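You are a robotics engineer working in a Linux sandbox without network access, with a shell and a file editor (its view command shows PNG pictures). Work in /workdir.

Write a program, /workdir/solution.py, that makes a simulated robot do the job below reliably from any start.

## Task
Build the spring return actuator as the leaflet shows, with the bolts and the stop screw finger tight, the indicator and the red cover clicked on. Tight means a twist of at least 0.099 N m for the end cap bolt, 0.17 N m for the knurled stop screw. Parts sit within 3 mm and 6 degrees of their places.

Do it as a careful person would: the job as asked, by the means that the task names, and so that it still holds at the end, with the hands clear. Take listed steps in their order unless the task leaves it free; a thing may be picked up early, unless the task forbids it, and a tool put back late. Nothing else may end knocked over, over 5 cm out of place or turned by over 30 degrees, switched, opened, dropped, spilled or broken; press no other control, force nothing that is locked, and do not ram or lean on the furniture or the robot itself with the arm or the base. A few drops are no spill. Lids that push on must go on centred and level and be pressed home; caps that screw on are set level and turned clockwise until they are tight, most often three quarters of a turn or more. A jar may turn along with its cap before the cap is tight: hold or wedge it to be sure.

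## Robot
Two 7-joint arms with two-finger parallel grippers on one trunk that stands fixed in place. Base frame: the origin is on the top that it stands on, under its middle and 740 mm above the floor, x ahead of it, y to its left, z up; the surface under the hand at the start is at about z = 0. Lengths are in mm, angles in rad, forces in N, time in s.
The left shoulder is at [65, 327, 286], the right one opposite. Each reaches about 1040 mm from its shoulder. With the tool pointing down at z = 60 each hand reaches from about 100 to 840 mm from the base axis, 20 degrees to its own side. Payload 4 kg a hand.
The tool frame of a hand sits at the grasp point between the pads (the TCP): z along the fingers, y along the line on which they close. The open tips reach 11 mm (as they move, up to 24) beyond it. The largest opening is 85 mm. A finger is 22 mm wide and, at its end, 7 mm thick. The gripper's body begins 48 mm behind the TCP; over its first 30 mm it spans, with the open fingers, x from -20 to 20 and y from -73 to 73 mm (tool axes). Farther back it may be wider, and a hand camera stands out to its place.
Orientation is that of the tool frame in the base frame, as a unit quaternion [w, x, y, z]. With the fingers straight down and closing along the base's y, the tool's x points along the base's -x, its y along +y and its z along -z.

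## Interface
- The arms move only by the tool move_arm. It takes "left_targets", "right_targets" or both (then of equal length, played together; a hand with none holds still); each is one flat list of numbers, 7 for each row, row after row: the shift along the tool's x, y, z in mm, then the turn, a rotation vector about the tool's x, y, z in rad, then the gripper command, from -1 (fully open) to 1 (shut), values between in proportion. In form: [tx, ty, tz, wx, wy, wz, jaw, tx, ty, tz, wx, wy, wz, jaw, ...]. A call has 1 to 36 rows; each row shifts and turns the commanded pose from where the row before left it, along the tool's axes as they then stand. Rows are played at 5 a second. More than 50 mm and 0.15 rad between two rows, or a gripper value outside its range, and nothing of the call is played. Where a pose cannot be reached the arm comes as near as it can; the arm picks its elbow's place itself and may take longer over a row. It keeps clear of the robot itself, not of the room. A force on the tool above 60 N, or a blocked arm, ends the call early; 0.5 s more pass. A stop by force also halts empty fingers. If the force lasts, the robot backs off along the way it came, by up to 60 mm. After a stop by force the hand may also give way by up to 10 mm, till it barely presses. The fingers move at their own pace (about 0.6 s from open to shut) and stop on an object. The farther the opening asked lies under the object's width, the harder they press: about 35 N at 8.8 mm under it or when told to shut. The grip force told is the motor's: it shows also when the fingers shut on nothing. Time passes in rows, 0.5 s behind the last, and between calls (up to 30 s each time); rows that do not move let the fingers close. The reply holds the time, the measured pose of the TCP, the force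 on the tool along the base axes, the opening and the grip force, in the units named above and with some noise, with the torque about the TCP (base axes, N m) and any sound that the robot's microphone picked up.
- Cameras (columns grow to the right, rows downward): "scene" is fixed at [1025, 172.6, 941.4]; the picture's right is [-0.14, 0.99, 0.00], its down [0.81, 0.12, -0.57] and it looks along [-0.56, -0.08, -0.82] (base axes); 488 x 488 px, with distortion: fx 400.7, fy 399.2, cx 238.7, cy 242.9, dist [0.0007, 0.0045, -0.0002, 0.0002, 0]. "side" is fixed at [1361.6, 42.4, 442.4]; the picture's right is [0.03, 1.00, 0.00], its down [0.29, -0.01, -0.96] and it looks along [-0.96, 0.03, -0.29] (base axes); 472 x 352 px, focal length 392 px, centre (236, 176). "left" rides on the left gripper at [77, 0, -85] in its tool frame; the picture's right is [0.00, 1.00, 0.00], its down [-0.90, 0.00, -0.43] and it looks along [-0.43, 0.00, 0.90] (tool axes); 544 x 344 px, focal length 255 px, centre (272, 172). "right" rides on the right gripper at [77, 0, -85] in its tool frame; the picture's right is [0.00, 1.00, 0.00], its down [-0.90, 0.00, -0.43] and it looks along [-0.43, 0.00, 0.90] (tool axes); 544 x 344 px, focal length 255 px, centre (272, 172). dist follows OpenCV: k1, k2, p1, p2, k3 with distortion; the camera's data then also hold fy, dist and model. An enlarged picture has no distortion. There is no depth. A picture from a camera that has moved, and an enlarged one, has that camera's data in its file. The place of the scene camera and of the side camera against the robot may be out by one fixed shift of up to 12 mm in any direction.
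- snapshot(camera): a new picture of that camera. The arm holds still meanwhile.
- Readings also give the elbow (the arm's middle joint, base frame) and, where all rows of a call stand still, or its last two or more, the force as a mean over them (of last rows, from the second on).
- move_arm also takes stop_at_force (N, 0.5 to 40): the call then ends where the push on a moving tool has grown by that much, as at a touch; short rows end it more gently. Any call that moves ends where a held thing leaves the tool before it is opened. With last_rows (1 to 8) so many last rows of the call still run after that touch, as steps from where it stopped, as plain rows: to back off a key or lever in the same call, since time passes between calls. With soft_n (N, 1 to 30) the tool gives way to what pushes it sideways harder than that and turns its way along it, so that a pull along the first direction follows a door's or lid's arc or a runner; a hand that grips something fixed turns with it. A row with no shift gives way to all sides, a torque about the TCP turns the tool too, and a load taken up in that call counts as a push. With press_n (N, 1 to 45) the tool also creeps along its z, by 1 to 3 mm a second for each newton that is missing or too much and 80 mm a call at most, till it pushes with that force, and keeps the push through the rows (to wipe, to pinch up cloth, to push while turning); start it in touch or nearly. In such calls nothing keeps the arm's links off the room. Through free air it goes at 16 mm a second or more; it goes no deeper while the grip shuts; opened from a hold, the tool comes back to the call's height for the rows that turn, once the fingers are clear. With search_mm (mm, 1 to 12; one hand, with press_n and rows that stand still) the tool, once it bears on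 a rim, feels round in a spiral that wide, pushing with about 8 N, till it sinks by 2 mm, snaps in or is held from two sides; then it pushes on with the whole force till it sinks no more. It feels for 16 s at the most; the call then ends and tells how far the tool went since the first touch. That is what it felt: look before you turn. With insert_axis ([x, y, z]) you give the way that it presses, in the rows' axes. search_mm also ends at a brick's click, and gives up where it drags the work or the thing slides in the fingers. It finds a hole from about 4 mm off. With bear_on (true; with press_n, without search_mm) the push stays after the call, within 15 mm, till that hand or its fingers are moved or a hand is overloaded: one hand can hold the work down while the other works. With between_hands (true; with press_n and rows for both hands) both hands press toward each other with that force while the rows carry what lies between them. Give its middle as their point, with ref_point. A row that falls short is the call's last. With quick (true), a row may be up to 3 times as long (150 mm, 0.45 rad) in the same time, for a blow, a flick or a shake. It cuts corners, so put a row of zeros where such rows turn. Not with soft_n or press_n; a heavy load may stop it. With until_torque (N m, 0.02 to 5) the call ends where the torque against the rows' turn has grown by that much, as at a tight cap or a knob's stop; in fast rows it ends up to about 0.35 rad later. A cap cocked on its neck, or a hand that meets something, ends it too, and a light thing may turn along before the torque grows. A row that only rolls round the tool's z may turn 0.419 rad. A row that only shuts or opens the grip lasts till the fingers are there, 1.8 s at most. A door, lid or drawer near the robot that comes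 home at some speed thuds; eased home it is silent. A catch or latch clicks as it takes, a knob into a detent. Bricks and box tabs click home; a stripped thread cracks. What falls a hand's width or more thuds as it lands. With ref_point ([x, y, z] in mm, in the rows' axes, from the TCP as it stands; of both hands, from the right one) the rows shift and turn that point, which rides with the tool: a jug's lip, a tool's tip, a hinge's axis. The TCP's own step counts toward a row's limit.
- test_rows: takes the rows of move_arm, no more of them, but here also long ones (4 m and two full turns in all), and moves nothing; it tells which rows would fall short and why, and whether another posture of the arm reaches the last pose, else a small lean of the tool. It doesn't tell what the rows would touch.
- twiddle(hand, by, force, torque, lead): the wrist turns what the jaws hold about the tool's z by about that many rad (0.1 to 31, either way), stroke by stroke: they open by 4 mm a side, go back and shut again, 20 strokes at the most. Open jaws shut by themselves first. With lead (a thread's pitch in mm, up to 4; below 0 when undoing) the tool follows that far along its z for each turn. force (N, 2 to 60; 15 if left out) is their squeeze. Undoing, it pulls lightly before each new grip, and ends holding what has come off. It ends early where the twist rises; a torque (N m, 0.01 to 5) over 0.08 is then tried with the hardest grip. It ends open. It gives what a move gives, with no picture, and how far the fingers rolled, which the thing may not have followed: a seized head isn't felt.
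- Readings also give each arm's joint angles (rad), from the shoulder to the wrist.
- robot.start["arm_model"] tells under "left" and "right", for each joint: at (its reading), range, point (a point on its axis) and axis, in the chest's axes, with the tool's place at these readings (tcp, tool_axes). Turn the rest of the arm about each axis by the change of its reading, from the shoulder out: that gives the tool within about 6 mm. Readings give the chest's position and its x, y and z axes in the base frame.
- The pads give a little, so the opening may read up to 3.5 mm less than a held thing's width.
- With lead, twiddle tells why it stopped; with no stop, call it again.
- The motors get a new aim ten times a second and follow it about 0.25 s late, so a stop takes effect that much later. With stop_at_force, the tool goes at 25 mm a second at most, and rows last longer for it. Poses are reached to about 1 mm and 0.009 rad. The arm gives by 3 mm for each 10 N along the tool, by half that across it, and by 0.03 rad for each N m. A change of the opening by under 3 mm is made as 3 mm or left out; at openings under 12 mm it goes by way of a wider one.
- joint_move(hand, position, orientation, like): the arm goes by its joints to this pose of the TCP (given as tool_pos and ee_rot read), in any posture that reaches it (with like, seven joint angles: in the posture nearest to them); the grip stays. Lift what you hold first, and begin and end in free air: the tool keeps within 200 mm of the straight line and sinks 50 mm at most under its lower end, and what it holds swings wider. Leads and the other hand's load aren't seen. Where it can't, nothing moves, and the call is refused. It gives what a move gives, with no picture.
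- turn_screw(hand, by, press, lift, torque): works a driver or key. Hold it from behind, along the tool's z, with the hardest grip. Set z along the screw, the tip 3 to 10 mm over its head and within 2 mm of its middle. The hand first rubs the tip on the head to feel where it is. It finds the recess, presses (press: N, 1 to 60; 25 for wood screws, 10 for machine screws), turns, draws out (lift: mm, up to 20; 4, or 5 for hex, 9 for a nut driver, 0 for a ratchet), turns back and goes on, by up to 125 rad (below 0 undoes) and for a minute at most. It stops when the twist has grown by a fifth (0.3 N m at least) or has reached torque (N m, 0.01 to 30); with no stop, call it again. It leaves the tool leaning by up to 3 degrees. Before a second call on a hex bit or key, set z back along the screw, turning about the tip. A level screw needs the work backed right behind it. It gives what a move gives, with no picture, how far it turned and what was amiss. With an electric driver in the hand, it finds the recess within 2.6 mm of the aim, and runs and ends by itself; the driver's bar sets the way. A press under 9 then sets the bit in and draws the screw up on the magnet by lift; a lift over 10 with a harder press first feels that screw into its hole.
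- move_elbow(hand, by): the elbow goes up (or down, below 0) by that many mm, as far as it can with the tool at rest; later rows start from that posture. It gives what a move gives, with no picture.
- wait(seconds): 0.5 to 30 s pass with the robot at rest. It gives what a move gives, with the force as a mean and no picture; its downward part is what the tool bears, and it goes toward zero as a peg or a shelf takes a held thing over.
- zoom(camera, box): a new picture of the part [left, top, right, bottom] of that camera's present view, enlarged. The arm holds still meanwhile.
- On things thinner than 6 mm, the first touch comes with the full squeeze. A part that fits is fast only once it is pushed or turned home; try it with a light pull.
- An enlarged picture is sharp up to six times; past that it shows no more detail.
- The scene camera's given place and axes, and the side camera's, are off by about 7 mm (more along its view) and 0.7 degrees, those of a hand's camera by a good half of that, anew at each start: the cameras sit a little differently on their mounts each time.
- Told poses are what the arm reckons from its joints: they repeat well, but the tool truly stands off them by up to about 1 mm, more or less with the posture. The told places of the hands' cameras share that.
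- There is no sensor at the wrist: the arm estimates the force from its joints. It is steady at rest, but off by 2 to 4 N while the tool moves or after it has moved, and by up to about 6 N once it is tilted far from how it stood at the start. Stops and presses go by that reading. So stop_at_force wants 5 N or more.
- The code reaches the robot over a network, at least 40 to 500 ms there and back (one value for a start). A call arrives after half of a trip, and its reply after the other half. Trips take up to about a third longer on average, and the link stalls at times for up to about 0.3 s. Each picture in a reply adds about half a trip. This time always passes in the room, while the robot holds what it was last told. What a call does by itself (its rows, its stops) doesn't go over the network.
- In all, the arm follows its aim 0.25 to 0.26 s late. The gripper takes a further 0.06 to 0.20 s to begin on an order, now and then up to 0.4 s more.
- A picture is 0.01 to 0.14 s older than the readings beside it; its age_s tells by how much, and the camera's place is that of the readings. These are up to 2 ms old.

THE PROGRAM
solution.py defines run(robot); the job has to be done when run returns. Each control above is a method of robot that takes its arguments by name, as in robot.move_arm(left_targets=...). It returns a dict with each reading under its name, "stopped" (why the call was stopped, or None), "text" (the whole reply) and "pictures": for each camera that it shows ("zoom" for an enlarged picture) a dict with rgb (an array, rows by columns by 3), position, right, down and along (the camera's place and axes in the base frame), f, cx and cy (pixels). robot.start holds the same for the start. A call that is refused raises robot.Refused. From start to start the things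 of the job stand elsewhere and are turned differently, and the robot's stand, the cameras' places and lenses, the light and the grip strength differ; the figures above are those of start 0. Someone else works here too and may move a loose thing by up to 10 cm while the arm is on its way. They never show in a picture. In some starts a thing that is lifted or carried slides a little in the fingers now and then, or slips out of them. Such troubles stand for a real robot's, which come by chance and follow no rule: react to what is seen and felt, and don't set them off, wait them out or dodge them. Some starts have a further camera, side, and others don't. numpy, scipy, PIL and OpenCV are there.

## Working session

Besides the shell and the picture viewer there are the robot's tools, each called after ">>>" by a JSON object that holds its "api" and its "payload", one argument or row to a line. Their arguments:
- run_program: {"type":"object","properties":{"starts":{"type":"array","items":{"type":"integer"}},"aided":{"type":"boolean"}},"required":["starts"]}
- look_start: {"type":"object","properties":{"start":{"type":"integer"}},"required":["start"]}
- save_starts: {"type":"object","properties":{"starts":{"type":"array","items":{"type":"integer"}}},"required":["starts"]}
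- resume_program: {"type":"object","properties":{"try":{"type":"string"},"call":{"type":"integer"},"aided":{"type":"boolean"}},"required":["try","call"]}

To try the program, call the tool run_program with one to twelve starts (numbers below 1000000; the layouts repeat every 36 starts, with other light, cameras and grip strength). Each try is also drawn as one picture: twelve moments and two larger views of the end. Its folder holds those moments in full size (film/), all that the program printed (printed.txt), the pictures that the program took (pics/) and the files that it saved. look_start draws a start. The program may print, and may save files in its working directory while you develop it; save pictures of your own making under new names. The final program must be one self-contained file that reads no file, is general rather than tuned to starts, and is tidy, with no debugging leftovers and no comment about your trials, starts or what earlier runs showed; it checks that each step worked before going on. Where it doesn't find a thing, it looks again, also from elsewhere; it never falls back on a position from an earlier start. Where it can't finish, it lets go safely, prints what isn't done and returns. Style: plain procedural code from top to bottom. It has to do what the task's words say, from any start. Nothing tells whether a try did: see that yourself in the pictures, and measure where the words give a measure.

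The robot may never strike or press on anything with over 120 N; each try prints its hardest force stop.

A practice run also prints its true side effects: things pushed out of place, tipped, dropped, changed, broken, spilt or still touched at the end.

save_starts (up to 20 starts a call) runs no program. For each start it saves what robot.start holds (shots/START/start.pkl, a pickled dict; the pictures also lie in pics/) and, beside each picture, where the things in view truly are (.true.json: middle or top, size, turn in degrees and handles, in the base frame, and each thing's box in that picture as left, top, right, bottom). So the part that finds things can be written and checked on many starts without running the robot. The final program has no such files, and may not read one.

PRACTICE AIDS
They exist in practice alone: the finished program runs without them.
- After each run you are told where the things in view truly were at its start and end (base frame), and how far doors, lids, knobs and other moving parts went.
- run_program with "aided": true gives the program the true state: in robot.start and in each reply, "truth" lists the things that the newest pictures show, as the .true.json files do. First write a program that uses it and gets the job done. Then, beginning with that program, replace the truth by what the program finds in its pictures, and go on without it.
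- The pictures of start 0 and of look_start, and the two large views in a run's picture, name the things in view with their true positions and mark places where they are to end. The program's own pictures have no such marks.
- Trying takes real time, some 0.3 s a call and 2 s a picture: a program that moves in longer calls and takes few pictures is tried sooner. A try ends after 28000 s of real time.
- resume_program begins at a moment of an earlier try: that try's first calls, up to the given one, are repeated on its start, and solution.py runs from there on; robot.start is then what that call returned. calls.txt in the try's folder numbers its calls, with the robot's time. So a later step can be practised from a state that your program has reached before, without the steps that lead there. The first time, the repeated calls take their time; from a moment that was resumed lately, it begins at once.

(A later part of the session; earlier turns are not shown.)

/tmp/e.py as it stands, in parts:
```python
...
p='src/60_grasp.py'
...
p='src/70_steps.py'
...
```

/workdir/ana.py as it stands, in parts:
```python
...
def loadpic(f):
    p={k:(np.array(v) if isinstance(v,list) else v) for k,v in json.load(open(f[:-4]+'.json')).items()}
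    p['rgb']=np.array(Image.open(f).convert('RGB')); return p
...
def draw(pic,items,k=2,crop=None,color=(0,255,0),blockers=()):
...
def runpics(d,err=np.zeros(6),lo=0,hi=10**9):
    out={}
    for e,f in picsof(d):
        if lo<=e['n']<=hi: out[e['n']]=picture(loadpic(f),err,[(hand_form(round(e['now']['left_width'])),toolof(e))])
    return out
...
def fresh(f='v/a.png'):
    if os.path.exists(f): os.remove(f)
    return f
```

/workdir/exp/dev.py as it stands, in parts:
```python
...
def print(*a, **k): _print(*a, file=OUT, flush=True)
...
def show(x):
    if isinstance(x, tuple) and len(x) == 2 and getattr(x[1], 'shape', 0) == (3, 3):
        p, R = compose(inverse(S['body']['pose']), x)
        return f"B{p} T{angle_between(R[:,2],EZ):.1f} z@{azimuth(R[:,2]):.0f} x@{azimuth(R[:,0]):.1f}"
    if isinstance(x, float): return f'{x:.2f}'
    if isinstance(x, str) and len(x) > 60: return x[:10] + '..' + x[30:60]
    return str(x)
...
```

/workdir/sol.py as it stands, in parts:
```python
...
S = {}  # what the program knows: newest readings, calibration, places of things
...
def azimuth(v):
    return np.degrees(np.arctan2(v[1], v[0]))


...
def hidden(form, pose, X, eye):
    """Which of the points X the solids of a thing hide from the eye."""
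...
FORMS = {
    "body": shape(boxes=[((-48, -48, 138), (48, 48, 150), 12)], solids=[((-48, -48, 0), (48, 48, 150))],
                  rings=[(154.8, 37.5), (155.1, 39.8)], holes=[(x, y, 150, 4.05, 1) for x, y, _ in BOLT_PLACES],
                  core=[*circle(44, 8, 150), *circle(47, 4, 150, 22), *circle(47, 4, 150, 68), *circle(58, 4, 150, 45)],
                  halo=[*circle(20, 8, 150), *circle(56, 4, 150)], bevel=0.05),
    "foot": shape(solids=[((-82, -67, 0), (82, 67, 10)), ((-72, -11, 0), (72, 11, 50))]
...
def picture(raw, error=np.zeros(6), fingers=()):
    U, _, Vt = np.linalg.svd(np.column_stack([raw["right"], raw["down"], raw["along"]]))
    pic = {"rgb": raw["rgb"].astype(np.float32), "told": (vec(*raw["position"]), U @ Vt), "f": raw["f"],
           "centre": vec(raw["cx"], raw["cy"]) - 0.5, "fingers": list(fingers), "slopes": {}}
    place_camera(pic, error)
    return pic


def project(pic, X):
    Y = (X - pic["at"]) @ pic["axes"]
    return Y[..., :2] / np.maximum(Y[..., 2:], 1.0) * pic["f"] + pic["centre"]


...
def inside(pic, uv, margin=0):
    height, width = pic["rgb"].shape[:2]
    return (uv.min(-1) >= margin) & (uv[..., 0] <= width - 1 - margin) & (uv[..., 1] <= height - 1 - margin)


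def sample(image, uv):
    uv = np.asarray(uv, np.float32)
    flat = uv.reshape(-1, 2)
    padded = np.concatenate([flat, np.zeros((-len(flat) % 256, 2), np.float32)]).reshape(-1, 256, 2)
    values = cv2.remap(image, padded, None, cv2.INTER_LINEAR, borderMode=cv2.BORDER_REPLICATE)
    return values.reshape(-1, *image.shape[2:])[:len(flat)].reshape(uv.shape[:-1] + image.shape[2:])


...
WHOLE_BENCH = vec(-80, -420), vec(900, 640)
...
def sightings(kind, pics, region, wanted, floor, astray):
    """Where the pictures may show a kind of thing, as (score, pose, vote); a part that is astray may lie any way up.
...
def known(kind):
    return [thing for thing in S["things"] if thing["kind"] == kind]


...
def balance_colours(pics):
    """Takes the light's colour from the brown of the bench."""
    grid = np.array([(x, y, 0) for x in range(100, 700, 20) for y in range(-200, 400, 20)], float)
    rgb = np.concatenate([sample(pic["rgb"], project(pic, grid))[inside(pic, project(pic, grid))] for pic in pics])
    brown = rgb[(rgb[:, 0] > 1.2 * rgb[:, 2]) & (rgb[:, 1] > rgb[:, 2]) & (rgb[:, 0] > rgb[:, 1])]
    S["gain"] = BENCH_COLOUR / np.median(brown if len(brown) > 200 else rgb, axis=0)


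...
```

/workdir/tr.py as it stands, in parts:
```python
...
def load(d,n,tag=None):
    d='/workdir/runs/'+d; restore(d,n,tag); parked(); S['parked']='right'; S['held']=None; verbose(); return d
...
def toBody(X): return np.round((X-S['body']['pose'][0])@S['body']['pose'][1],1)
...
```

```bash
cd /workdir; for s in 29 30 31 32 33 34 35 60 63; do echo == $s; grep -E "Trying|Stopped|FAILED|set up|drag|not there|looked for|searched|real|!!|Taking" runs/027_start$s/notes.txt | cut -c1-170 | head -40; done
```

```text
== 29
   !! [128] move_arm [] stopped in row 3 (right hand): the held thing left the tool; the commanded pose is now the measured one
   !! [208] move_arm ['heard: snap'] None
   !! [624] move_arm [] stopped in row 8 (left hand): the held thing left the tool; the commanded pose is now the measured one
   !! [652] move_arm [] stopped in row 8 (left hand): the held thing left the tool; the commanded pose is now the measured one
[944 t=2310] searched 0.70  stopped in..it sank and bears again, or is
   !! [956] move_arm ['heard: snap'] None
real 2933 cpu 190
== 30
[118 t=247] drag bush left B[ 215.93 -131.37   65.97] T150.0 z@45 x@-135.1 [ 35.   -60.62   0.  ]
[141 t=312] set up bush left (130, 8, -7, 180, 135, 33.4) B[-384.46 -291.     16.7 ] T90.0 z@165 x@-105.1 7.38
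   !! [160] move_arm ['heard: thud, thud'] None
[175 t=387] not there bush B[-403.47 -312.64   61.03] T116.7 z@-90 x@-90.1 0.27
[193 t=419] looked for bush 0 None ['cover']
[199 t=456] looked for bush 150.00 None []
[223 t=491] looked for bush 0 None ['cover']
[247 t=548] looked for bush 0 B[392.95 213.89  16.7 ] T90.0 z@-54 x@-54.5 ['piston']
[256 t=597] not there bush B[390.05 223.45  16.58] T87.1 z@-4 x@-101.8 0.13
[274 t=639] looked for bush 0 B[450.88 302.99  17.85] T97.3 z@-76 x@-75.4 ['bolt']
[282 t=677] not there bush B[452.64 331.01  62.09] T105.2 z@44 x@45.6 0.31
[300 t=716] looked for bush 0 B[523.21 342.87  16.72] T90.1 z@-77 x@-76.7 ['bolt']
[307 t=754] not there bush B[518.65 337.16  28.61] T121.2 z@-74 x@-75.3 0.25
[325 t=791] looked for bush 0 B[488.61 335.81  16.64] T90.1 z@15 x@15.8 ['bolt']
[333 t=827] not there bush B[487.84 336.9   25.45] T95.1 z@23 x@104.7 0.24
Trying again: the bush could not be made out.
[352 t=865] looked for bush 0 B[369.67 288.29  16.69] T90.0 z@-78 x@102.0 ['bolt']
[360 t=898] not there bush B[374.69 271.74  59.21] T91.9 z@16 x@15.2 0.25
[378 t=943] looked for bush 0 B[362.81 324.52  16.7 ] T90.1 z@-72 x@-72.0 ['bolt']
[386 t=980] not there bush B[358.7  301.54  59.91] T80.4 z@1 x@179.2 0.29
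[404 t=1024] looked for bush 0 B[358.11 352.28  16.69] T89.9 z@-71 x@108.9 ['bolt']
[412 t=1064] not there bush B[342.37 377.98  22.05] T91.0 z@24 x@23.6 0.28
[430 t=1103] looked for bush 0 B[414.68 407.79  16.68] T90.0 z@-63 x@116.9 ['bolt']
   !! [431] joint_move ['heard: thud, thud'] None
[438 t=1143] not there bush B[377.08 370.53  59.64] T119.7 z@46 x@44.5 0.04
[456 t=1176] looked for bush 0 None ['bolt']
[463 t=1217] looked for bush 150.00 None []
[487 t=1257] looked for bush 0 None []
[511 t=1294] looked for bush 0 None ['bolt']
Stopped: no bush was found.
real 1659 cpu 619
== 31
   !! [129] move_arm [] stopped in row 3 (right hand): the held thing left the tool; the commanded pose is now the measured one
   !! [214] move_arm ['heard: snap'] None
   !! [285] joint_move ['heard: thud, thud'] stopped (left hand): the held thing left the tool; the commanded pose is now the measured one
Trying again: a move was cut short (stopped (left hand): the held thing left the tool; the commanded pose is now the measured one).
[305 t=523] looked for spring 0 B[   2.8  -170.2     7.71] T89.9 z@127 x@-52.8 []
   !! [563] move_arm [] stopped in row 3 (left hand): the held thing left the tool; the commanded pose is now the measured one
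Trying again: a move was cut short (stopped in row 3 (left hand): the held thing left the tool; the commanded pose is now the measured one).
[584 t=932] looked for end cap 0 B[-159.91   61.77   -0.22] T0.1 z@-56 x@-40.0 []
   !! [623] move_arm [] stopped in row 6 (left hand): the held thing left the tool; the commanded pose is now the measured one
   !! [928] move_arm ['heard: snap'] None
real 2824 cpu 221
== 32
   !! [130] move_arm [] stopped in row 3 (right hand): the held thing left the tool; the commanded pose is now the measured one
   !! [214] move_arm ['heard: snap'] None
   !! [541] move_arm [] stopped in row 3 (left hand): the held thing left the tool; the commanded pose is now the measured one
[768 t=1897] set up stop screw left (70, 0, -34, 180, 330, 9.4) B[-180.01   11.49   11.1 ] T77.0 z@-105 x@143.8 12.87
   !! [780] joint_move ['heard: thud'] stopped (left hand): the held thing left the tool; the commanded pose is now the measured one
Trying again: a move was cut short (stopped (left hand): the held thing left the tool; the commanded pose is now the measured one).
[800 t=1954] looked for stop screw 0 B[-29.38 370.54  66.38] T89.8 z@-177 x@0.1 []
[812 t=1993] not there stop screw B[-17.5  316.61  10.85] T90.3 z@178 x@177.4 0.23
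[826 t=2013] looked for stop screw 0 None []
[833 t=2048] looked for stop screw 190.00 None []
[857 t=2085] looked for stop screw 0 B[-265.09 -145.34   16.8 ] T90.0 z@-90 x@89.6 []
[865 t=2119] not there stop screw B[-314.68 -146.64   69.15] T60.3 z@-151 x@30.1 0.24
[883 t=2155] looked for stop screw 0 None []
[889 t=2191] looked for stop screw 190.00 None []
[913 t=2229] looked for stop screw 0 B[  87.4  -248.24   51.07] T136.7 z@90 x@90.1 []
[919 t=2258] not there stop screw B[  92.95 -305.15   68.26] T90.3 z@93 x@90.6 0.31
[937 t=2291] looked for stop screw 0 None []
[943 t=2327] looked for stop screw 190.00 None []
[967 t=2364] looked for stop screw 0 B[-291.27 -144.65   16.82] T90.0 z@-89 x@91.2 []
[974 t=2396] not there stop screw B[-282.68 -119.11   66.82] T60.0 z@-41 x@-174.2 0.25
[992 t=2432] looked for stop screw 0 None []
[998 t=2469] looked for stop screw 190.00 None []
[1022 t=2507] looked for stop screw 0 None []
[1046 t=2551] looked for stop screw 0 B[-483.97 -271.69   17.71] T58.3 z@-89 x@89.9 []
[1051 t=2584] not there stop screw B[-490.32 -320.43   59.76] T105.5 z@-165 x@-164.8 0.23
[1051 t=2584] looked for stop screw 0 None []
[1057 t=2614] looked for stop screw 190.00 None []
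[1081 t=2650] looked for stop screw 0 None []
[1105 t=2695] looked for stop screw 0 None []
Stopped: no stop screw was found.
real 3156 cpu 521
== 33
   !! [130] move_arm [] stopped in row 3 (right hand): the held thing left the tool; the commanded pose is now the measured one
   !! [214] move_arm ['heard: snap'] None
   !! [362] joint_move ['heard: thud'] stopped (left hand): the held thing left the tool; the commanded pose is now the measured one
Trying again: a move was cut short (stopped (left hand): the held thing left the tool; the commanded pose is now the measured one).
[382 t=716] looked for spring 0 B[  19.07 -153.27    7.77] T90.0 z@75 x@75.5 ['spring']
[407 t=800] searched -0.70  stopped in..it sank and bears again, or is
   !! [558] move_arm [] stopped in row 3 (left hand): the held thing left the tool; the commanded pose is now the measured one
Trying again: a move was cut short (stopped in row 3 (left hand): the held thing left the tool; the commanded pose is now the measured one).
[578 t=1090] looked for end cap 0 B[-205.97  158.52    0.54] T0.1 z@78 x@21.4 []
   !! [618] move_arm [] stopped in row 1 (left hand): the held thing left the tool; the commanded pose is now the measured one
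[697 t=1321] searched -9.30  stopped in..it sank and bears again, or is
   !! [922] move_arm ['heard: snap'] None
real 3123 cpu 250
== 34
   !! [133] move_arm [] stopped in row 3 (right hand): the held thing left the tool; the commanded pose is now the measured one
   !! [204] move_arm ['heard: snap'] None
   !! [549] move_arm [] stopped in row 3 (left hand): the held thing left the tool; the commanded pose is now the measured one
   !! [853] move_arm ['heard: snap'] None
real 2890 cpu 171
== 35
   !! [129] move_arm [] stopped in row 3 (right hand): the held thing left the tool; the commanded pose is now the measured one
   !! [199] move_arm ['heard: snap'] None
   !! [560] move_arm [] stopped in row 3 (left hand): the held thing left the tool; the commanded pose is now the measured one
[848 t=2111] searched 1.40  stopped in..it sank and bears again, or is
   !! [860] move_arm ['heard: snap'] None
real 2799 cpu 187
== 60
   !! [130] move_arm [] stopped in row 2 (right hand): the held thing left the tool; the commanded pose is now the measured one
   !! [216] move_arm ['heard: snap'] None
   !! [543] move_arm [] stopped in row 2 (left hand): the held thing left the tool; the commanded pose is now the measured one
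   !! [851] move_arm ['heard: snap'] None
real 2847 cpu 171
== 63
   !! [130] move_arm [] stopped in row 3 (right hand): the held thing left the tool; the commanded pose is now the measured one
[163 t=309] searched -1.10  stopped in..it sank and bears again, or is
   !! [222] move_arm ['heard: snap'] None
   !! [546] move_arm [] stopped in row 6 (left hand): the held thing left the tool; the commanded pose is now the measured one
[765 t=1966] not there washer B[201.3  -12.5    8.75] T27.1 z@177 x@-0.1 0.00
[783 t=1999] looked for washer 0 B[200.4  -16.43  13.71] T12.3 z@-89 x@89.7 []
Trying again: the stop screw is not where it was.
[841 t=2110] not there stop screw B[410.89  53.85  59.6 ] T62.2 z@-45 x@134.8 0.39
[859 t=2144] looked for stop screw 0 B[475.77 -21.35  10.7 ] T90.0 z@-178 x@-178.0 []
   !! [942] move_arm ['heard: snap'] None
real 3087 cpu 246
```

```bash
cd /workdir && sed -n 1,32p runs/027_start30/notes.txt | cut -c1-900; echo; grep -n "" runs/027_start32/notes.txt | sed -n '2p' | cut -c1-900; grep -A14 "inspected stop screw" runs/027_start32/notes.txt | head -30 | cut -c1-200
```

```text
body [364.16 201.83   0.3 ] 45.05745298204542 [ 4.53 -1.26  0.9   0.   -0.   -0.  ] gain [1.03 1.   0.96]
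body [0, 0, 0]; foot [0, 0, 0]; leaflet [306, 151, 129]; end cap [-177, 131, 0]; piston [66, 78, 41]; tray [240, -135, 0]; rack [-245, -146, 0]; spring plate [-288, 7, 0]; piston holder [-541, -330, 0]; washer stand [200, -17, 0]; pinion [160, -135, 19]; indicator [324, -135, 25]; bush [218, -129, 23]; collar [270, -135, 21]; seal [-300, 20, 17]; cover [-407, -93, 14]; spring [11, -115, 19]; spring [-8, -199, 19]; spring [-451, -183, 19]; spring [-58, 85, 19]; spring [-411, -206, 19]; bolt [-651, -31, 6]; bolt [51, 142, 6]; stop screw [446, -185, 11]; washer [200, -17, 15]; bolt [387, 155, 54]; bolt [63, 121, 54]
[66 t=131] surveyed missing ['seal plate', 'spring']
[70 t=150] inspected pinion B[ 159.58 -134.96   18.83] T90.0 z@-90 x@-0.1 0.59 0.59
[70 t=150] grasp pinion ((80, 5, 22.5, 180, 0, 17.6), np.float64(0.7), 31.6)
[73 t=158] hover pinion [ 0.12 -0.07  0.  ] 0.61 0.59
[75 t=160] hover pinion [0.02 0.29 0.  ] 0.61 0.59
[78 t=163] bias pinion [-1.07 -0.    0.23] [-0.    1.31  0.  ] 17.60
[82 t=168] slide pinion [ 0.23  0.   -0.09] [-0.    0.35  0.  ] 0.54 0.62
[84 t=175] guarded pinion 0.10 None
[92 t=186] measured pinion [-0.68 -0.14 14.63] [-0.22 -0.42  0.  ] 0.66
[99 t=198] press left 17 9.50 -0.70 
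[100 t=200] pushed pinion -0.10 B[ -0.   -94.63 119.01] T160.0 z@90 x@-90.0
[107 t=209] measured pinion [-1.79 -0.04 -0.09] [-0.09  0.61 -0.  ] 0.67
[112 t=219] inspected bush B[ 217.77 -129.04   22.78] T90.0 z@-90 x@-0.1 0.57 0.58
[112 t=219] grasp bush None
[116 t=234] inspected collar B[ 269.79 -134.92   20.2 ] T90.0 z@90 x@-179.9 0.60 0.62
[118 t=247] drag bush left B[ 215.93 -131.37   65.97] T150.0 z@45 x@-135.1 [ 35.   -60.62   0.  ]
[141 t=312] inspected bush B[ 215.72 -154.71   17.13] T180.0 z@-15 x@14.6 0.48 0.47
[141 t=312] grasp bush None
[141 t=312] set up bush left (130, 8, -7, 180, 135, 33.4) B[-384.46 -291.     16.7 ] T90.0 z@165 x@-105.1 7.38
[146 t=338] hover bush [-0.07 -0.33  0.  ] 0.69 0.48
[148 t=340] hover bush [-0.03 -0.74  0.  ] 0.73 0.48
[151 t=344] bias bush [ 0.07 -0.07  0.41] [-1.06 -1.05  0.  ] 34.00
   !! [160] move_arm ['heard: thud, thud'] None
[175 t=387] not there bush B[-403.47 -312.64   61.03] T116.7 z@-90 x@-90.1 0.27
[193 t=419] looked for bush 0 None ['cover']
[199 t=456] looked for bush 150.00 None []
[223 t=491] looked for bush 0 None ['cover']
[247 t=548] looked for bush 0 B[392.95 213.89  16.7 ] T90.0 z@-54 x@-54.5 ['piston']
[256 t=597] not there bush B[390.05 223.45  16.58] T87.1 z@-4 x@-101.8 0.13
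[274 t=639] looked for bush 0 B[450.88 302.99  17.85] T97.3 z@-76 x@-75.4 ['bolt']

2:body [0, 0, 0]; foot [0, 0, 0]; leaflet [323, 241, 129]; end cap [-155, 55, 0]; piston [-61, -175, 36]; tray [241, -136, 0]; rack [240, 55, 0]; spring plate [-300, -110, 0]; seal plate [-300, 19, 0]; piston holder [-165, -121, 0]; washer stand [201, -17, 0]; pinion [160, -135, 19]; indicator [324, -135, 25]; bush [218, -130, 23]; collar [270, -135, 21]; seal [-300, 19, 17]; cover [105, -116, 0]; spring [36, -101, 19]; spring [-272, -55, 19]; spring [-232, -228, 19]; spring [-283, -226, 19]; spring [-62, -250, 19]; spring [-223, -142, 19]; washer [200, -17, 15]; bolt [148, 55, 54]; bolt [240, 55, 54]; bolt [286, 54, 54]; bolt [195, 54, 54]; stop screw [58, 252, 11]
[768 t=1897] inspected stop screw B[ 57.69 252.17   9.69] T90.0 z@-166 x@-76.2 0.58 0.57
[768 t=1897] grasp stop screw None
[768 t=1897] set up stop screw left (70, 0, -34, 180, 330, 9.4) B[-180.01   11.49   11.1 ] T77.0 z@-105 x@143.8 12.87
[772 t=1916] hover stop screw [0.01 0.51 0.  ] 0.70 0.58
[774 t=1917] hover stop screw [0.05 0.01 0.  ] 0.61 0.58
[777 t=1921] bias stop screw [ 0.67 -0.39  0.15] [ 0.53  0.9  -0.  ] 9.20
   !! [780] joint_move ['heard: thud'] stopped (left hand): the held thing left the tool; the commanded pose is now the measured one
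Trying again: a move was cut short (stopped (left hand): the held thing left the tool; the commanded pose is now the measured one).
[800 t=1954] looked for stop screw 0 B[-29.38 370.54  66.38] T89.8 z@-177 x@0.1 []
[812 t=1993] not there stop screw B[-17.5  316.61  10.85] T90.3 z@178 x@177.4 0.23
[826 t=2013] looked for stop screw 0 None []
[833 t=2048] looked for stop screw 190.00 None []
[857 t=2085] looked for stop screw 0 B[-265.09 -145.34   16.8 ] T90.0 z@-90 x@89.6 []
[865 t=2119] not there stop screw B[-314.68 -146.64   69.15] T60.3 z@-151 x@30.1 0.24
[883 t=2155] looked for stop screw 0 None []
```

View /workdir/runs/027_start30/film.png

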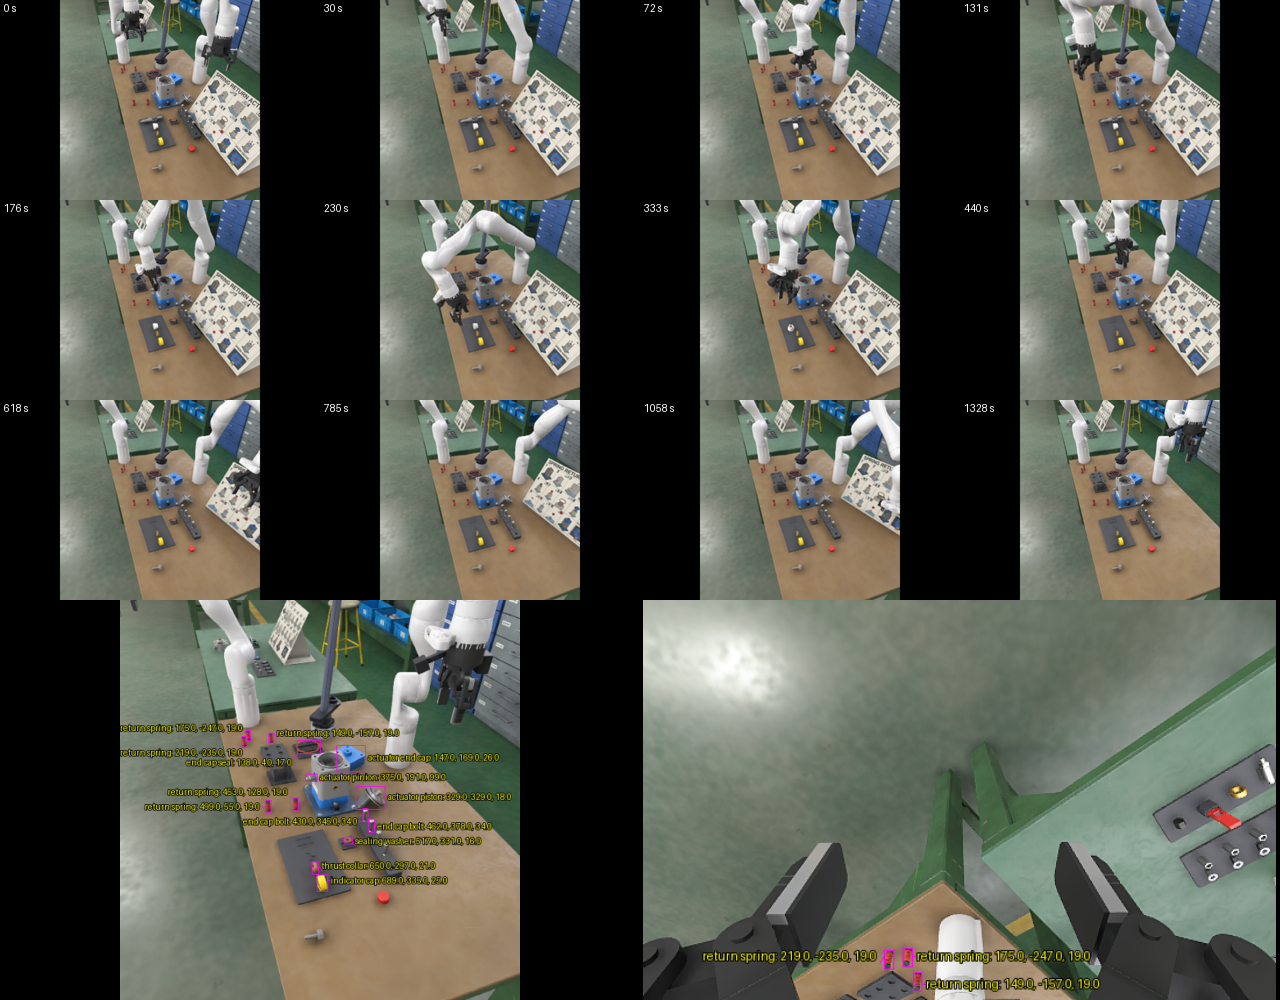

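View /workdir/runs/027_start32/film.png

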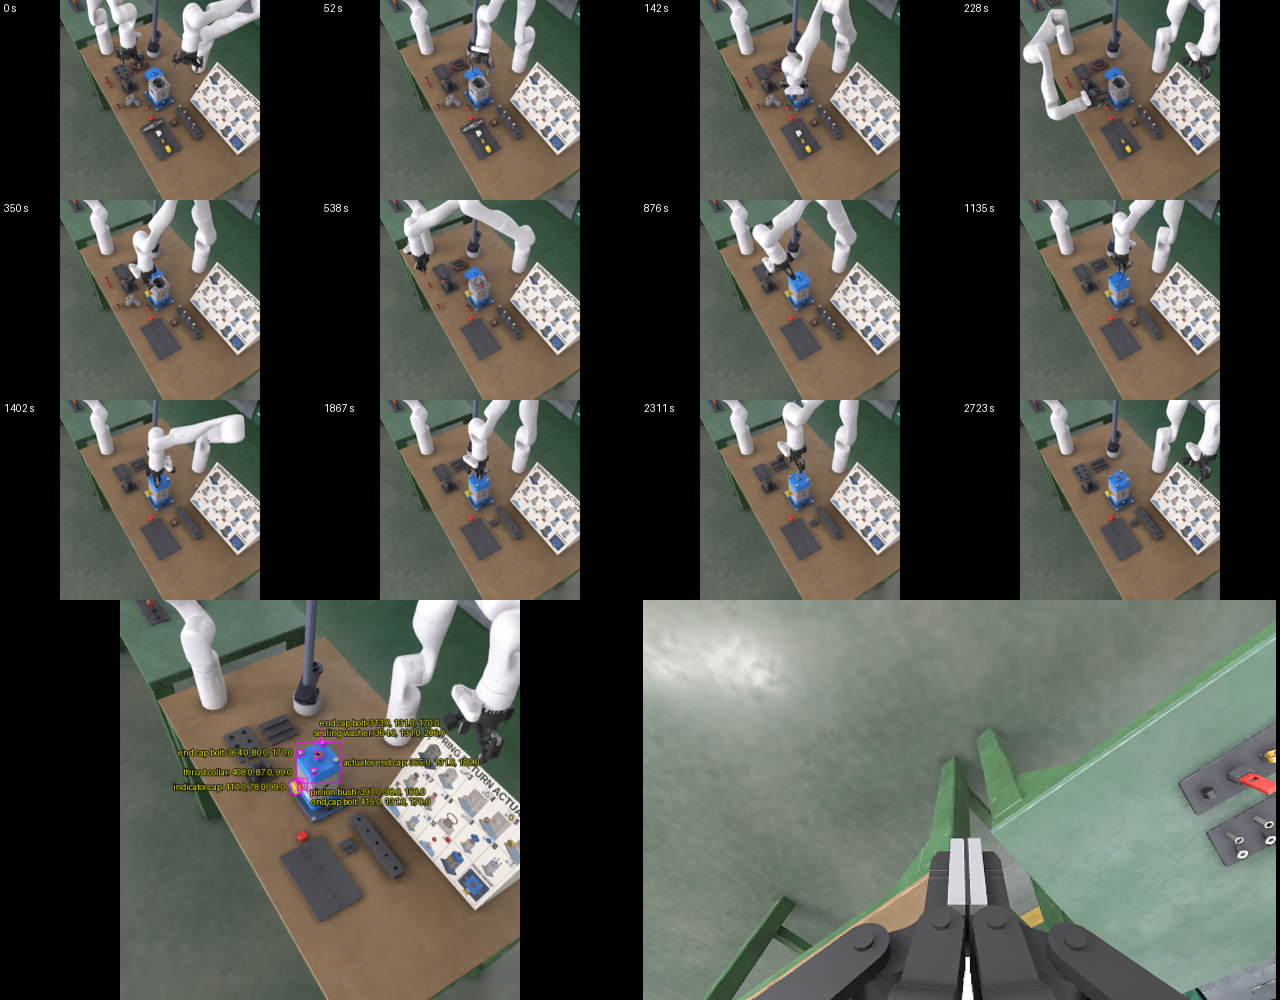

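```bash
cd /workdir && cat > t_a.py <<'EOF'
from tk import *
d=load('027_start30',66,'surveyed'); P=runpics(d,S['camera_error'],0,66); ks=sorted(P); print(ks)
W=Image.new('RGB',(544*3,344*3))
for k,n in enumerate([n for n in ks if P[n]['f']<300][:9]):
    W.paste(draw(P[n],[(FORMS['leaflet'],known('leaflet')[0]['pose'])],1),(544*(k%3),344*(k//3)))
W.save(fresh())
for st in (29,30,31,32,33,34,35,60,63):
    load(f'027_start{st}',70,'surveyed'); l=known('leaflet')[0]['pose']; print(st,show(l),l[0].round(), azimuth(l[1][:,0]).round())
EOF
OMP_NUM_THREADS=1 python3 t_a.py
```

```text
[4, 5, 6, 7, 8, 10, 11, 12, 13, 14, 16, 17, 18, 19, 20, 22, 23, 24, 25, 26, 28, 30, 32, 34, 36, 38, 40, 42, 44, 45, 46, 47, 48, 50, 51, 52, 53, 54, 56, 57, 58, 59, 60, 62, 63, 64, 65, 66]
29 B[330. 225. 129.] up[-0.    0.85  0.53] z@-94 [474. 558. 129.] 41.0
30 B[306. 151. 129.] up[0.   0.85 0.53] z@41 [473. 525. 129.] 176.0
31 B[357. 201. 129.] up[0.   0.85 0.53] z@-88 [474. 525. 129.] 47.0
32 B[323. 241. 129.] up[-0.    0.85  0.53] z@-87 [423. 529. 129.] 48.0
33 B[337. 222. 129.] up[-0.    0.85  0.53] z@-76 [447. 526. 129.] 58.0
34 B[311. 222. 129.] up[-0.    0.85  0.53] z@-76 [426. 508. 130.] 59.0
35 B[235. 218. 129.] up[0.   0.85 0.53] z@-91 [377. 521. 129.] 44.0
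60 B[304. 224. 129.] up[-0.    0.85  0.53] z@-90 [454. 541. 129.] 45.0
63 B[261. 203. 129.] up[-0.    0.85  0.53] z@-93 [405. 459. 130.] 42.0
```

View /workdir/v/a.png

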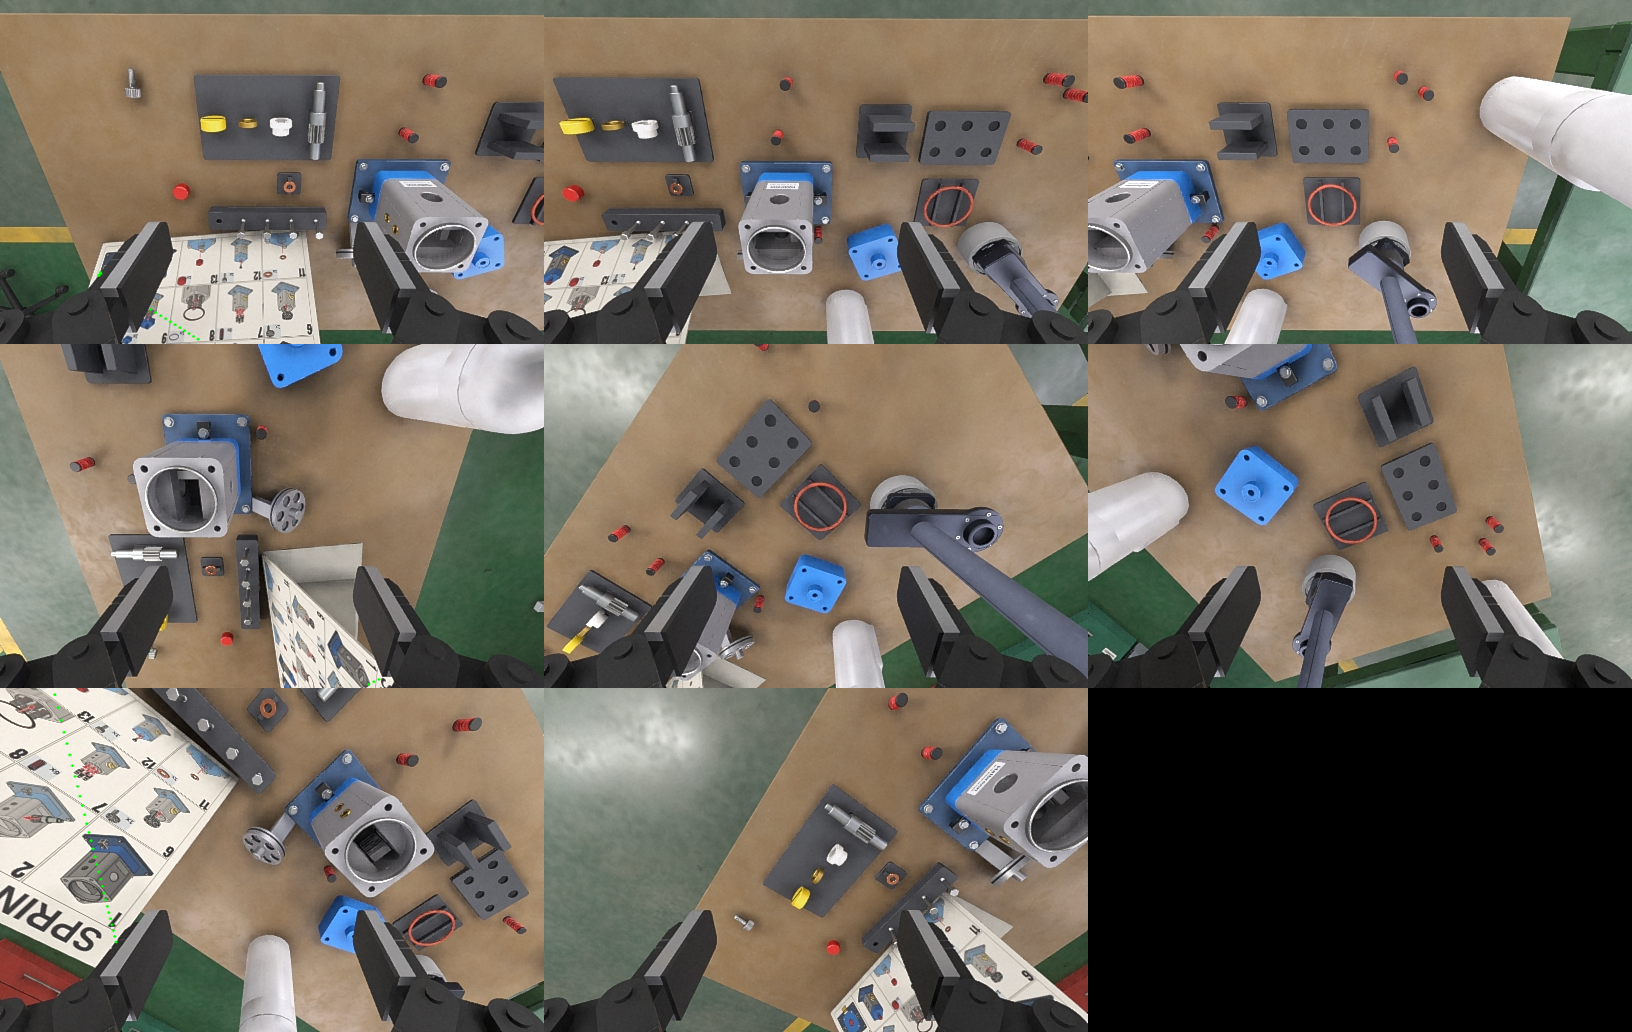

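```bash
cd /workdir && cat > t_a.py <<'EOF'
from tk import *
import glob
for d in sorted(glob.glob('runs/02[2457]_start*'))[int(sys.argv[1])::2]:
    d=d[5:]
    try: d=load(d,70,'surveyed')
    except Exception as e: continue
    P=list(runpics(d,S['camera_error'],0,26).values())[:20:5]; was=known('leaflet')
    S['things']=[S['body']]+known('foot')
    seen=sightings('leaflet',P,WHOLE_BENCH,3,0,False)
    print(d[-11:],'|'.join(f"{s:.2f} v{v:.2f} {toBody(p[0])[:2].round()} {azimuth(p[1][:,0]):.0f}" for s,p,v in seen),flush=True)
EOF
export OMP_NUM_THREADS=1; (python3 t_a.py 0 > v/ta.txt 2>&1 &); python3 t_a.py 1; sleep 3; cat v/ta.txt; ls runs/027_start30/pics | head -8
```

```text
022_start10 0.77 v0.48 [282. 225.] 48|0.55 v0.43 [196. 220.] 48|0.44 v0.32 [133. 216.] 48
/022_start2 0.80 v0.45 [254. 200.] 45|0.55 v0.40 [196. 200.] 45|0.57 v0.39 [164. 200.] 45
/022_start5 0.61 v0.42 [168. 238.] 49|0.55 v0.39 [182. 239.] 49|0.84 v0.39 [238. 243.] 49
/022_start9 0.81 v0.43 [218. 227.] 51|0.53 v0.37 [147. 220.] 51|0.56 v0.34 [167. 222.] 51
024_start14 0.78 v0.45 [262. 215.] 34|0.24 v0.36 [202. 219.] 37|0.45 v0.36 [187. 230.] 34
024_start16 0.85 v0.42 [217. 269.] 45|0.56 v0.37 [163. 269.] 45|0.54 v0.37 [144. 270.] 45
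024_start18 0.71 v0.40 [220. 174.] 40|0.36 v0.35 [148. 180.] 41|0.11 v0.34 [200. 138.] -1
/024_start8 0.85 v0.50 [246. 219.] 27|0.57 v0.39 [164. 245.] 27|0.22 v0.39 [260. 243.] -178
025_start38 0.78 v0.44 [252. 200.] 45|0.57 v0.38 [165. 200.] 45|0.33 v0.36 [189. 194.] 47
025_start40 0.82 v0.46 [308. 222.] 56|0.55 v0.42 [224. 206.] 56|0.30 v0.40 [275. 207.] 59
025_start43 0.77 v0.46 [301. 207.] 45|0.52 v0.43 [228. 208.] 45|0.06 v0.34 [284. 171.] 8
025_start47 0.56 v0.37 [252. 221.] 50|0.47 v0.33 [186. 215.] 50|0.83 v0.32 [335. 227.] 50
025_start55 0.81 v0.47 [357. 186.] 40|0.56 v0.44 [271. 194.] 39|0.47 v0.36 [208. 200.] 40
027_start30 0.40 v0.33 [306. 151.] 176|0.05 v0.31 [268. 112.] 4|0.29 v0.30 [320. 112.] -94
027_start32 0.52 v0.44 [264. 238.] 48|0.80 v0.43 [323. 241.] 48|0.24 v0.37 [277. 204.] 62
027_start34 0.83 v0.43 [311. 222.] 59|0.55 v0.39 [229. 202.] 59|0.24 v0.39 [273. 193.] 68
027_start60 0.80 v0.46 [304. 224.] 45|0.59 v0.45 [220. 224.] 45|0.23 v0.38 [256. 199.] 58
/022_start1 0.09 v0.12 [ 204. -348.] 144|0.06 v0.12 [-106.  380.] 104|0.00 v0.12 [ -68. -339.] -135
022_start13 0.77 v0.49 [302. 274.] 45|0.57 v0.46 [216. 274.] 45|0.20 v0.35 [275. 250.] 52
/022_start4 0.83 v0.43 [308. 222.] 56|0.53 v0.40 [224. 206.] 56|0.27 v0.37 [276. 206.] 60
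/022_start7 0.81 v0.47 [299. 208.] 44|0.50 v0.45 [227. 208.] 44|0.64 v0.38 [386. 207.] 44
024_start11 0.53 v0.36 [252. 221.] 49|0.88 v0.34 [333. 227.] 50|0.45 v0.33 [187. 216.] 49
024_start15 0.83 v0.46 [330. 215.] 45|0.54 v0.43 [270. 216.] 45|0.24 v0.36 [277. 186.] 57
024_start17 0.79 v0.53 [292. 232.] 46|0.51 v0.44 [230. 230.] 46|0.62 v0.38 [377. 234.] 46
024_start19 0.78 v0.45 [355. 187.] 39|0.56 v0.44 [271. 195.] 39|0.46 v0.36 [208. 201.] 39
025_start36 0.90 v0.48 [178. 248.] 38|0.50 v0.37 [ 98. 258.] 38|0.26 v0.36 [168. 179.] -146
025_start42 0.74 v0.50 [301. 242.] 43|0.55 v0.42 [215. 246.] 43|0.22 v0.34 [279. 218.] 49
025_start44 0.84 v0.49 [246. 218.] 27|0.56 v0.40 [163. 244.] 27|0.38 v0.38 [261. 241.] -178
025_start48 0.87 v0.43 [226. 226.] 37|0.52 v0.37 [156. 236.] 37|0.29 v0.36 [150. 258.] 31
027_start29 0.58 v0.39 [246. 231.] 41|0.85 v0.36 [330. 225.] 41|0.22 v0.34 [256. 161.] -176
027_start31 0.58 v0.41 [279. 198.] 47|0.80 v0.37 [357. 201.] 47|0.27 v0.36 [313. 176.] 58
027_start33 0.54 v0.39 [272. 206.] 59|0.78 v0.36 [337. 222.] 58|0.45 v0.33 [192. 186.] 58
027_start35 0.78 v0.44 [235. 218.] 44|0.52 v0.39 [164. 219.] 44|0.51 v0.39 [178. 219.] 44
027_start63 0.79 v0.43 [261. 203.] 42|0.46 v0.41 [189. 207.] 42|0.64 v0.33 [347. 199.] 42
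000_left.json
000_left.png
000_right.json
000_right.png
000_scene.json
000_scene.png
000_side.json
000_side.png
```

```bash
cd /workdir && cat > t_a.py <<'EOF'
from tk import *
import glob
def scene(d):
    raw=loadpic(d+'/pics/000_scene.png'); p=picture(raw); g=S['gain']; sol.balance_colours([p]); p['rgb']=(p['rgb']*S['gain']/g).astype(np.float32); S['gain']=g; return p
ims=[]
for d in sorted(glob.glob('runs/02[2457]_start*')):
    d=d[5:]
    try: d=load(d,70,'surveyed')
    except Exception as e: continue
    P=list(runpics(d,S['camera_error'],0,26).values())[:20:5]; was=known('leaflet'); sc=scene(d)
    if d[-7:] in ('_start1','start30','start11','start18','start33','_start8') :
        ims.append(draw(sc,[(FORMS['leaflet'],w['pose']) for w in was],1))
        if d[-7:]=='_start1': ims+= [draw(p,[(FORMS['leaflet'],w['pose']) for w in was],1) for p in (P[0],P[3])]
    if not was: print(d,'none'); continue
    X=np.array([(x,y,0) for x in range(-205,206,10) for y in range(-145,146,10)],float)@was[0]['pose'][1].T+was[0]['pose'][0]
    out=[]
    for p in (P[0],sc):
        uv=project(p,X); ok=inside(p,uv,2)
        for f in p['fingers']: ok&=~hidden(*f,X,p['at'])
        l=np.log(sample(p['rgb'],uv[ok])*S['gain']+8); b=np.log(np.exp(l).mean(-1)/128); top=b>np.percentile(b,50) if ok.sum()>10 else b>9
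        out.append(f"{ok.mean():.2f} {np.median(l[top,0]-l[top,1]):.2f} {np.median(l[top,2]-l[top,1]):.2f} b{np.median(b[top]):.2f}")
    print(d[-11:],toBody(was[0]['pose'][0]).round(),out)
W=Image.new('RGB',(544*4,488*2))
for k,im in enumerate(ims[:8]): W.paste(im,(544*(k%4),488*(k//4)))
W.resize((1632,732)).save(fresh())
EOF
OMP_NUM_THREADS=1 python3 t_a.py 2>&1 | grep -v Warn
```

```text
/workdir/runs/022_start1 none
022_start10 [282. 225. 129.] ['0.48 0.01 -0.02 b0.71', '0.97 0.02 -0.03 b0.80']
022_start13 [302. 274. 129.] ['0.52 0.06 -0.08 b0.64', '0.96 0.06 -0.08 b0.67']
/022_start2 [254. 200. 129.] ['0.44 0.02 -0.05 b0.75', '0.99 0.01 -0.05 b0.79']
/022_start4 [308. 222. 129.] ['0.57 0.02 -0.05 b0.74', '0.98 0.04 -0.07 b0.74']
/022_start5 [238. 243. 129.] ['0.42 0.05 -0.05 b0.67', '0.99 0.07 -0.09 b0.68']
/022_start7 [299. 208. 129.] ['0.60 0.04 -0.07 b0.71', '0.97 0.04 -0.10 b0.70']
/022_start9 [218. 227. 129.] ['0.51 0.02 -0.02 b0.64', '0.96 0.02 -0.04 b0.77']
024_start11 [333. 227. 129.] ['0.42 0.03 -0.04 b0.60', '1.00 0.04 -0.05 b0.79']
024_start14 [262. 215. 129.] ['0.55 0.06 -0.09 b0.62', '1.00 0.09 -0.14 b0.54']
024_start15 [330. 215. 129.] ['0.55 0.02 -0.03 b0.58', '1.00 0.04 -0.07 b0.72']
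024_start16 [217. 269. 129.] ['0.45 0.06 -0.08 b0.69', '0.87 0.06 -0.09 b0.66']
024_start17 [292. 232. 129.] ['0.56 0.07 -0.09 b0.67', '0.94 0.07 -0.09 b0.74']
024_start18 [220. 174. 129.] ['0.57 0.05 -0.09 b0.65', '0.95 0.07 -0.11 b0.55']
024_start19 [355. 187. 129.] ['0.53 0.05 -0.07 b0.75', '0.92 0.06 -0.09 b0.68']
/024_start8 [246. 219. 129.] ['0.51 0.03 -0.06 b0.71', '0.96 0.04 -0.10 b0.70']
025_start36 [178. 248. 129.] ['0.42 0.06 -0.05 b0.61', '1.00 0.05 -0.09 b0.66']
025_start38 [252. 200. 129.] ['0.53 0.04 -0.03 b0.68', '0.91 0.04 -0.07 b0.84']
025_start40 [308. 222. 129.] ['0.55 0.05 -0.07 b0.79', '1.00 0.04 -0.05 b0.85']
025_start42 [301. 242. 129.] ['0.55 -0.03 0.00 b0.71', '0.93 0.03 -0.06 b0.82']
025_start43 [301. 207. 129.] ['0.53 0.05 -0.07 b0.65', '0.95 0.04 -0.06 b0.65']
025_start44 [246. 218. 129.] ['0.52 0.04 -0.07 b0.81', '0.96 0.04 -0.08 b0.77']
025_start47 [335. 227. 129.] ['0.39 0.03 -0.01 b0.61', '0.97 0.01 -0.03 b0.61']
025_start48 [226. 226. 129.] ['0.51 0.06 -0.08 b0.53', '0.94 0.06 -0.09 b0.55']
025_start55 [357. 186. 129.] ['0.52 0.07 -0.06 b0.76', '0.88 0.05 -0.08 b0.76']
027_start29 [330. 225. 129.] ['0.37 0.04 -0.07 b0.78', '0.99 0.06 -0.12 b0.60']
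027_start30 [306. 151. 129.] ['0.61 0.05 -0.07 b0.58', '1.00 0.05 -0.09 b0.58']
027_start31 [357. 201. 129.] ['0.53 0.06 -0.08 b0.59', '0.96 0.06 -0.10 b0.64']
027_start32 [323. 241. 129.] ['0.56 0.04 -0.09 b0.74', '0.95 0.04 -0.09 b0.87']
027_start33 [337. 222. 129.] ['0.48 0.06 -0.08 b0.65', '0.95 0.04 -0.09 b0.68']
027_start34 [311. 222. 129.] ['0.57 0.05 -0.05 b0.71', '0.99 0.04 -0.07 b0.71']
027_start35 [235. 218. 129.] ['0.52 0.06 -0.06 b0.67', '0.98 0.06 -0.10 b0.64']
027_start60 [304. 224. 129.] ['0.47 0.04 -0.06 b0.79', '1.00 0.05 -0.06 b0.74']
027_start63 [261. 203. 129.] ['0.54 0.06 -0.07 b0.50', '1.00 0.08 -0.10 b0.50']
```

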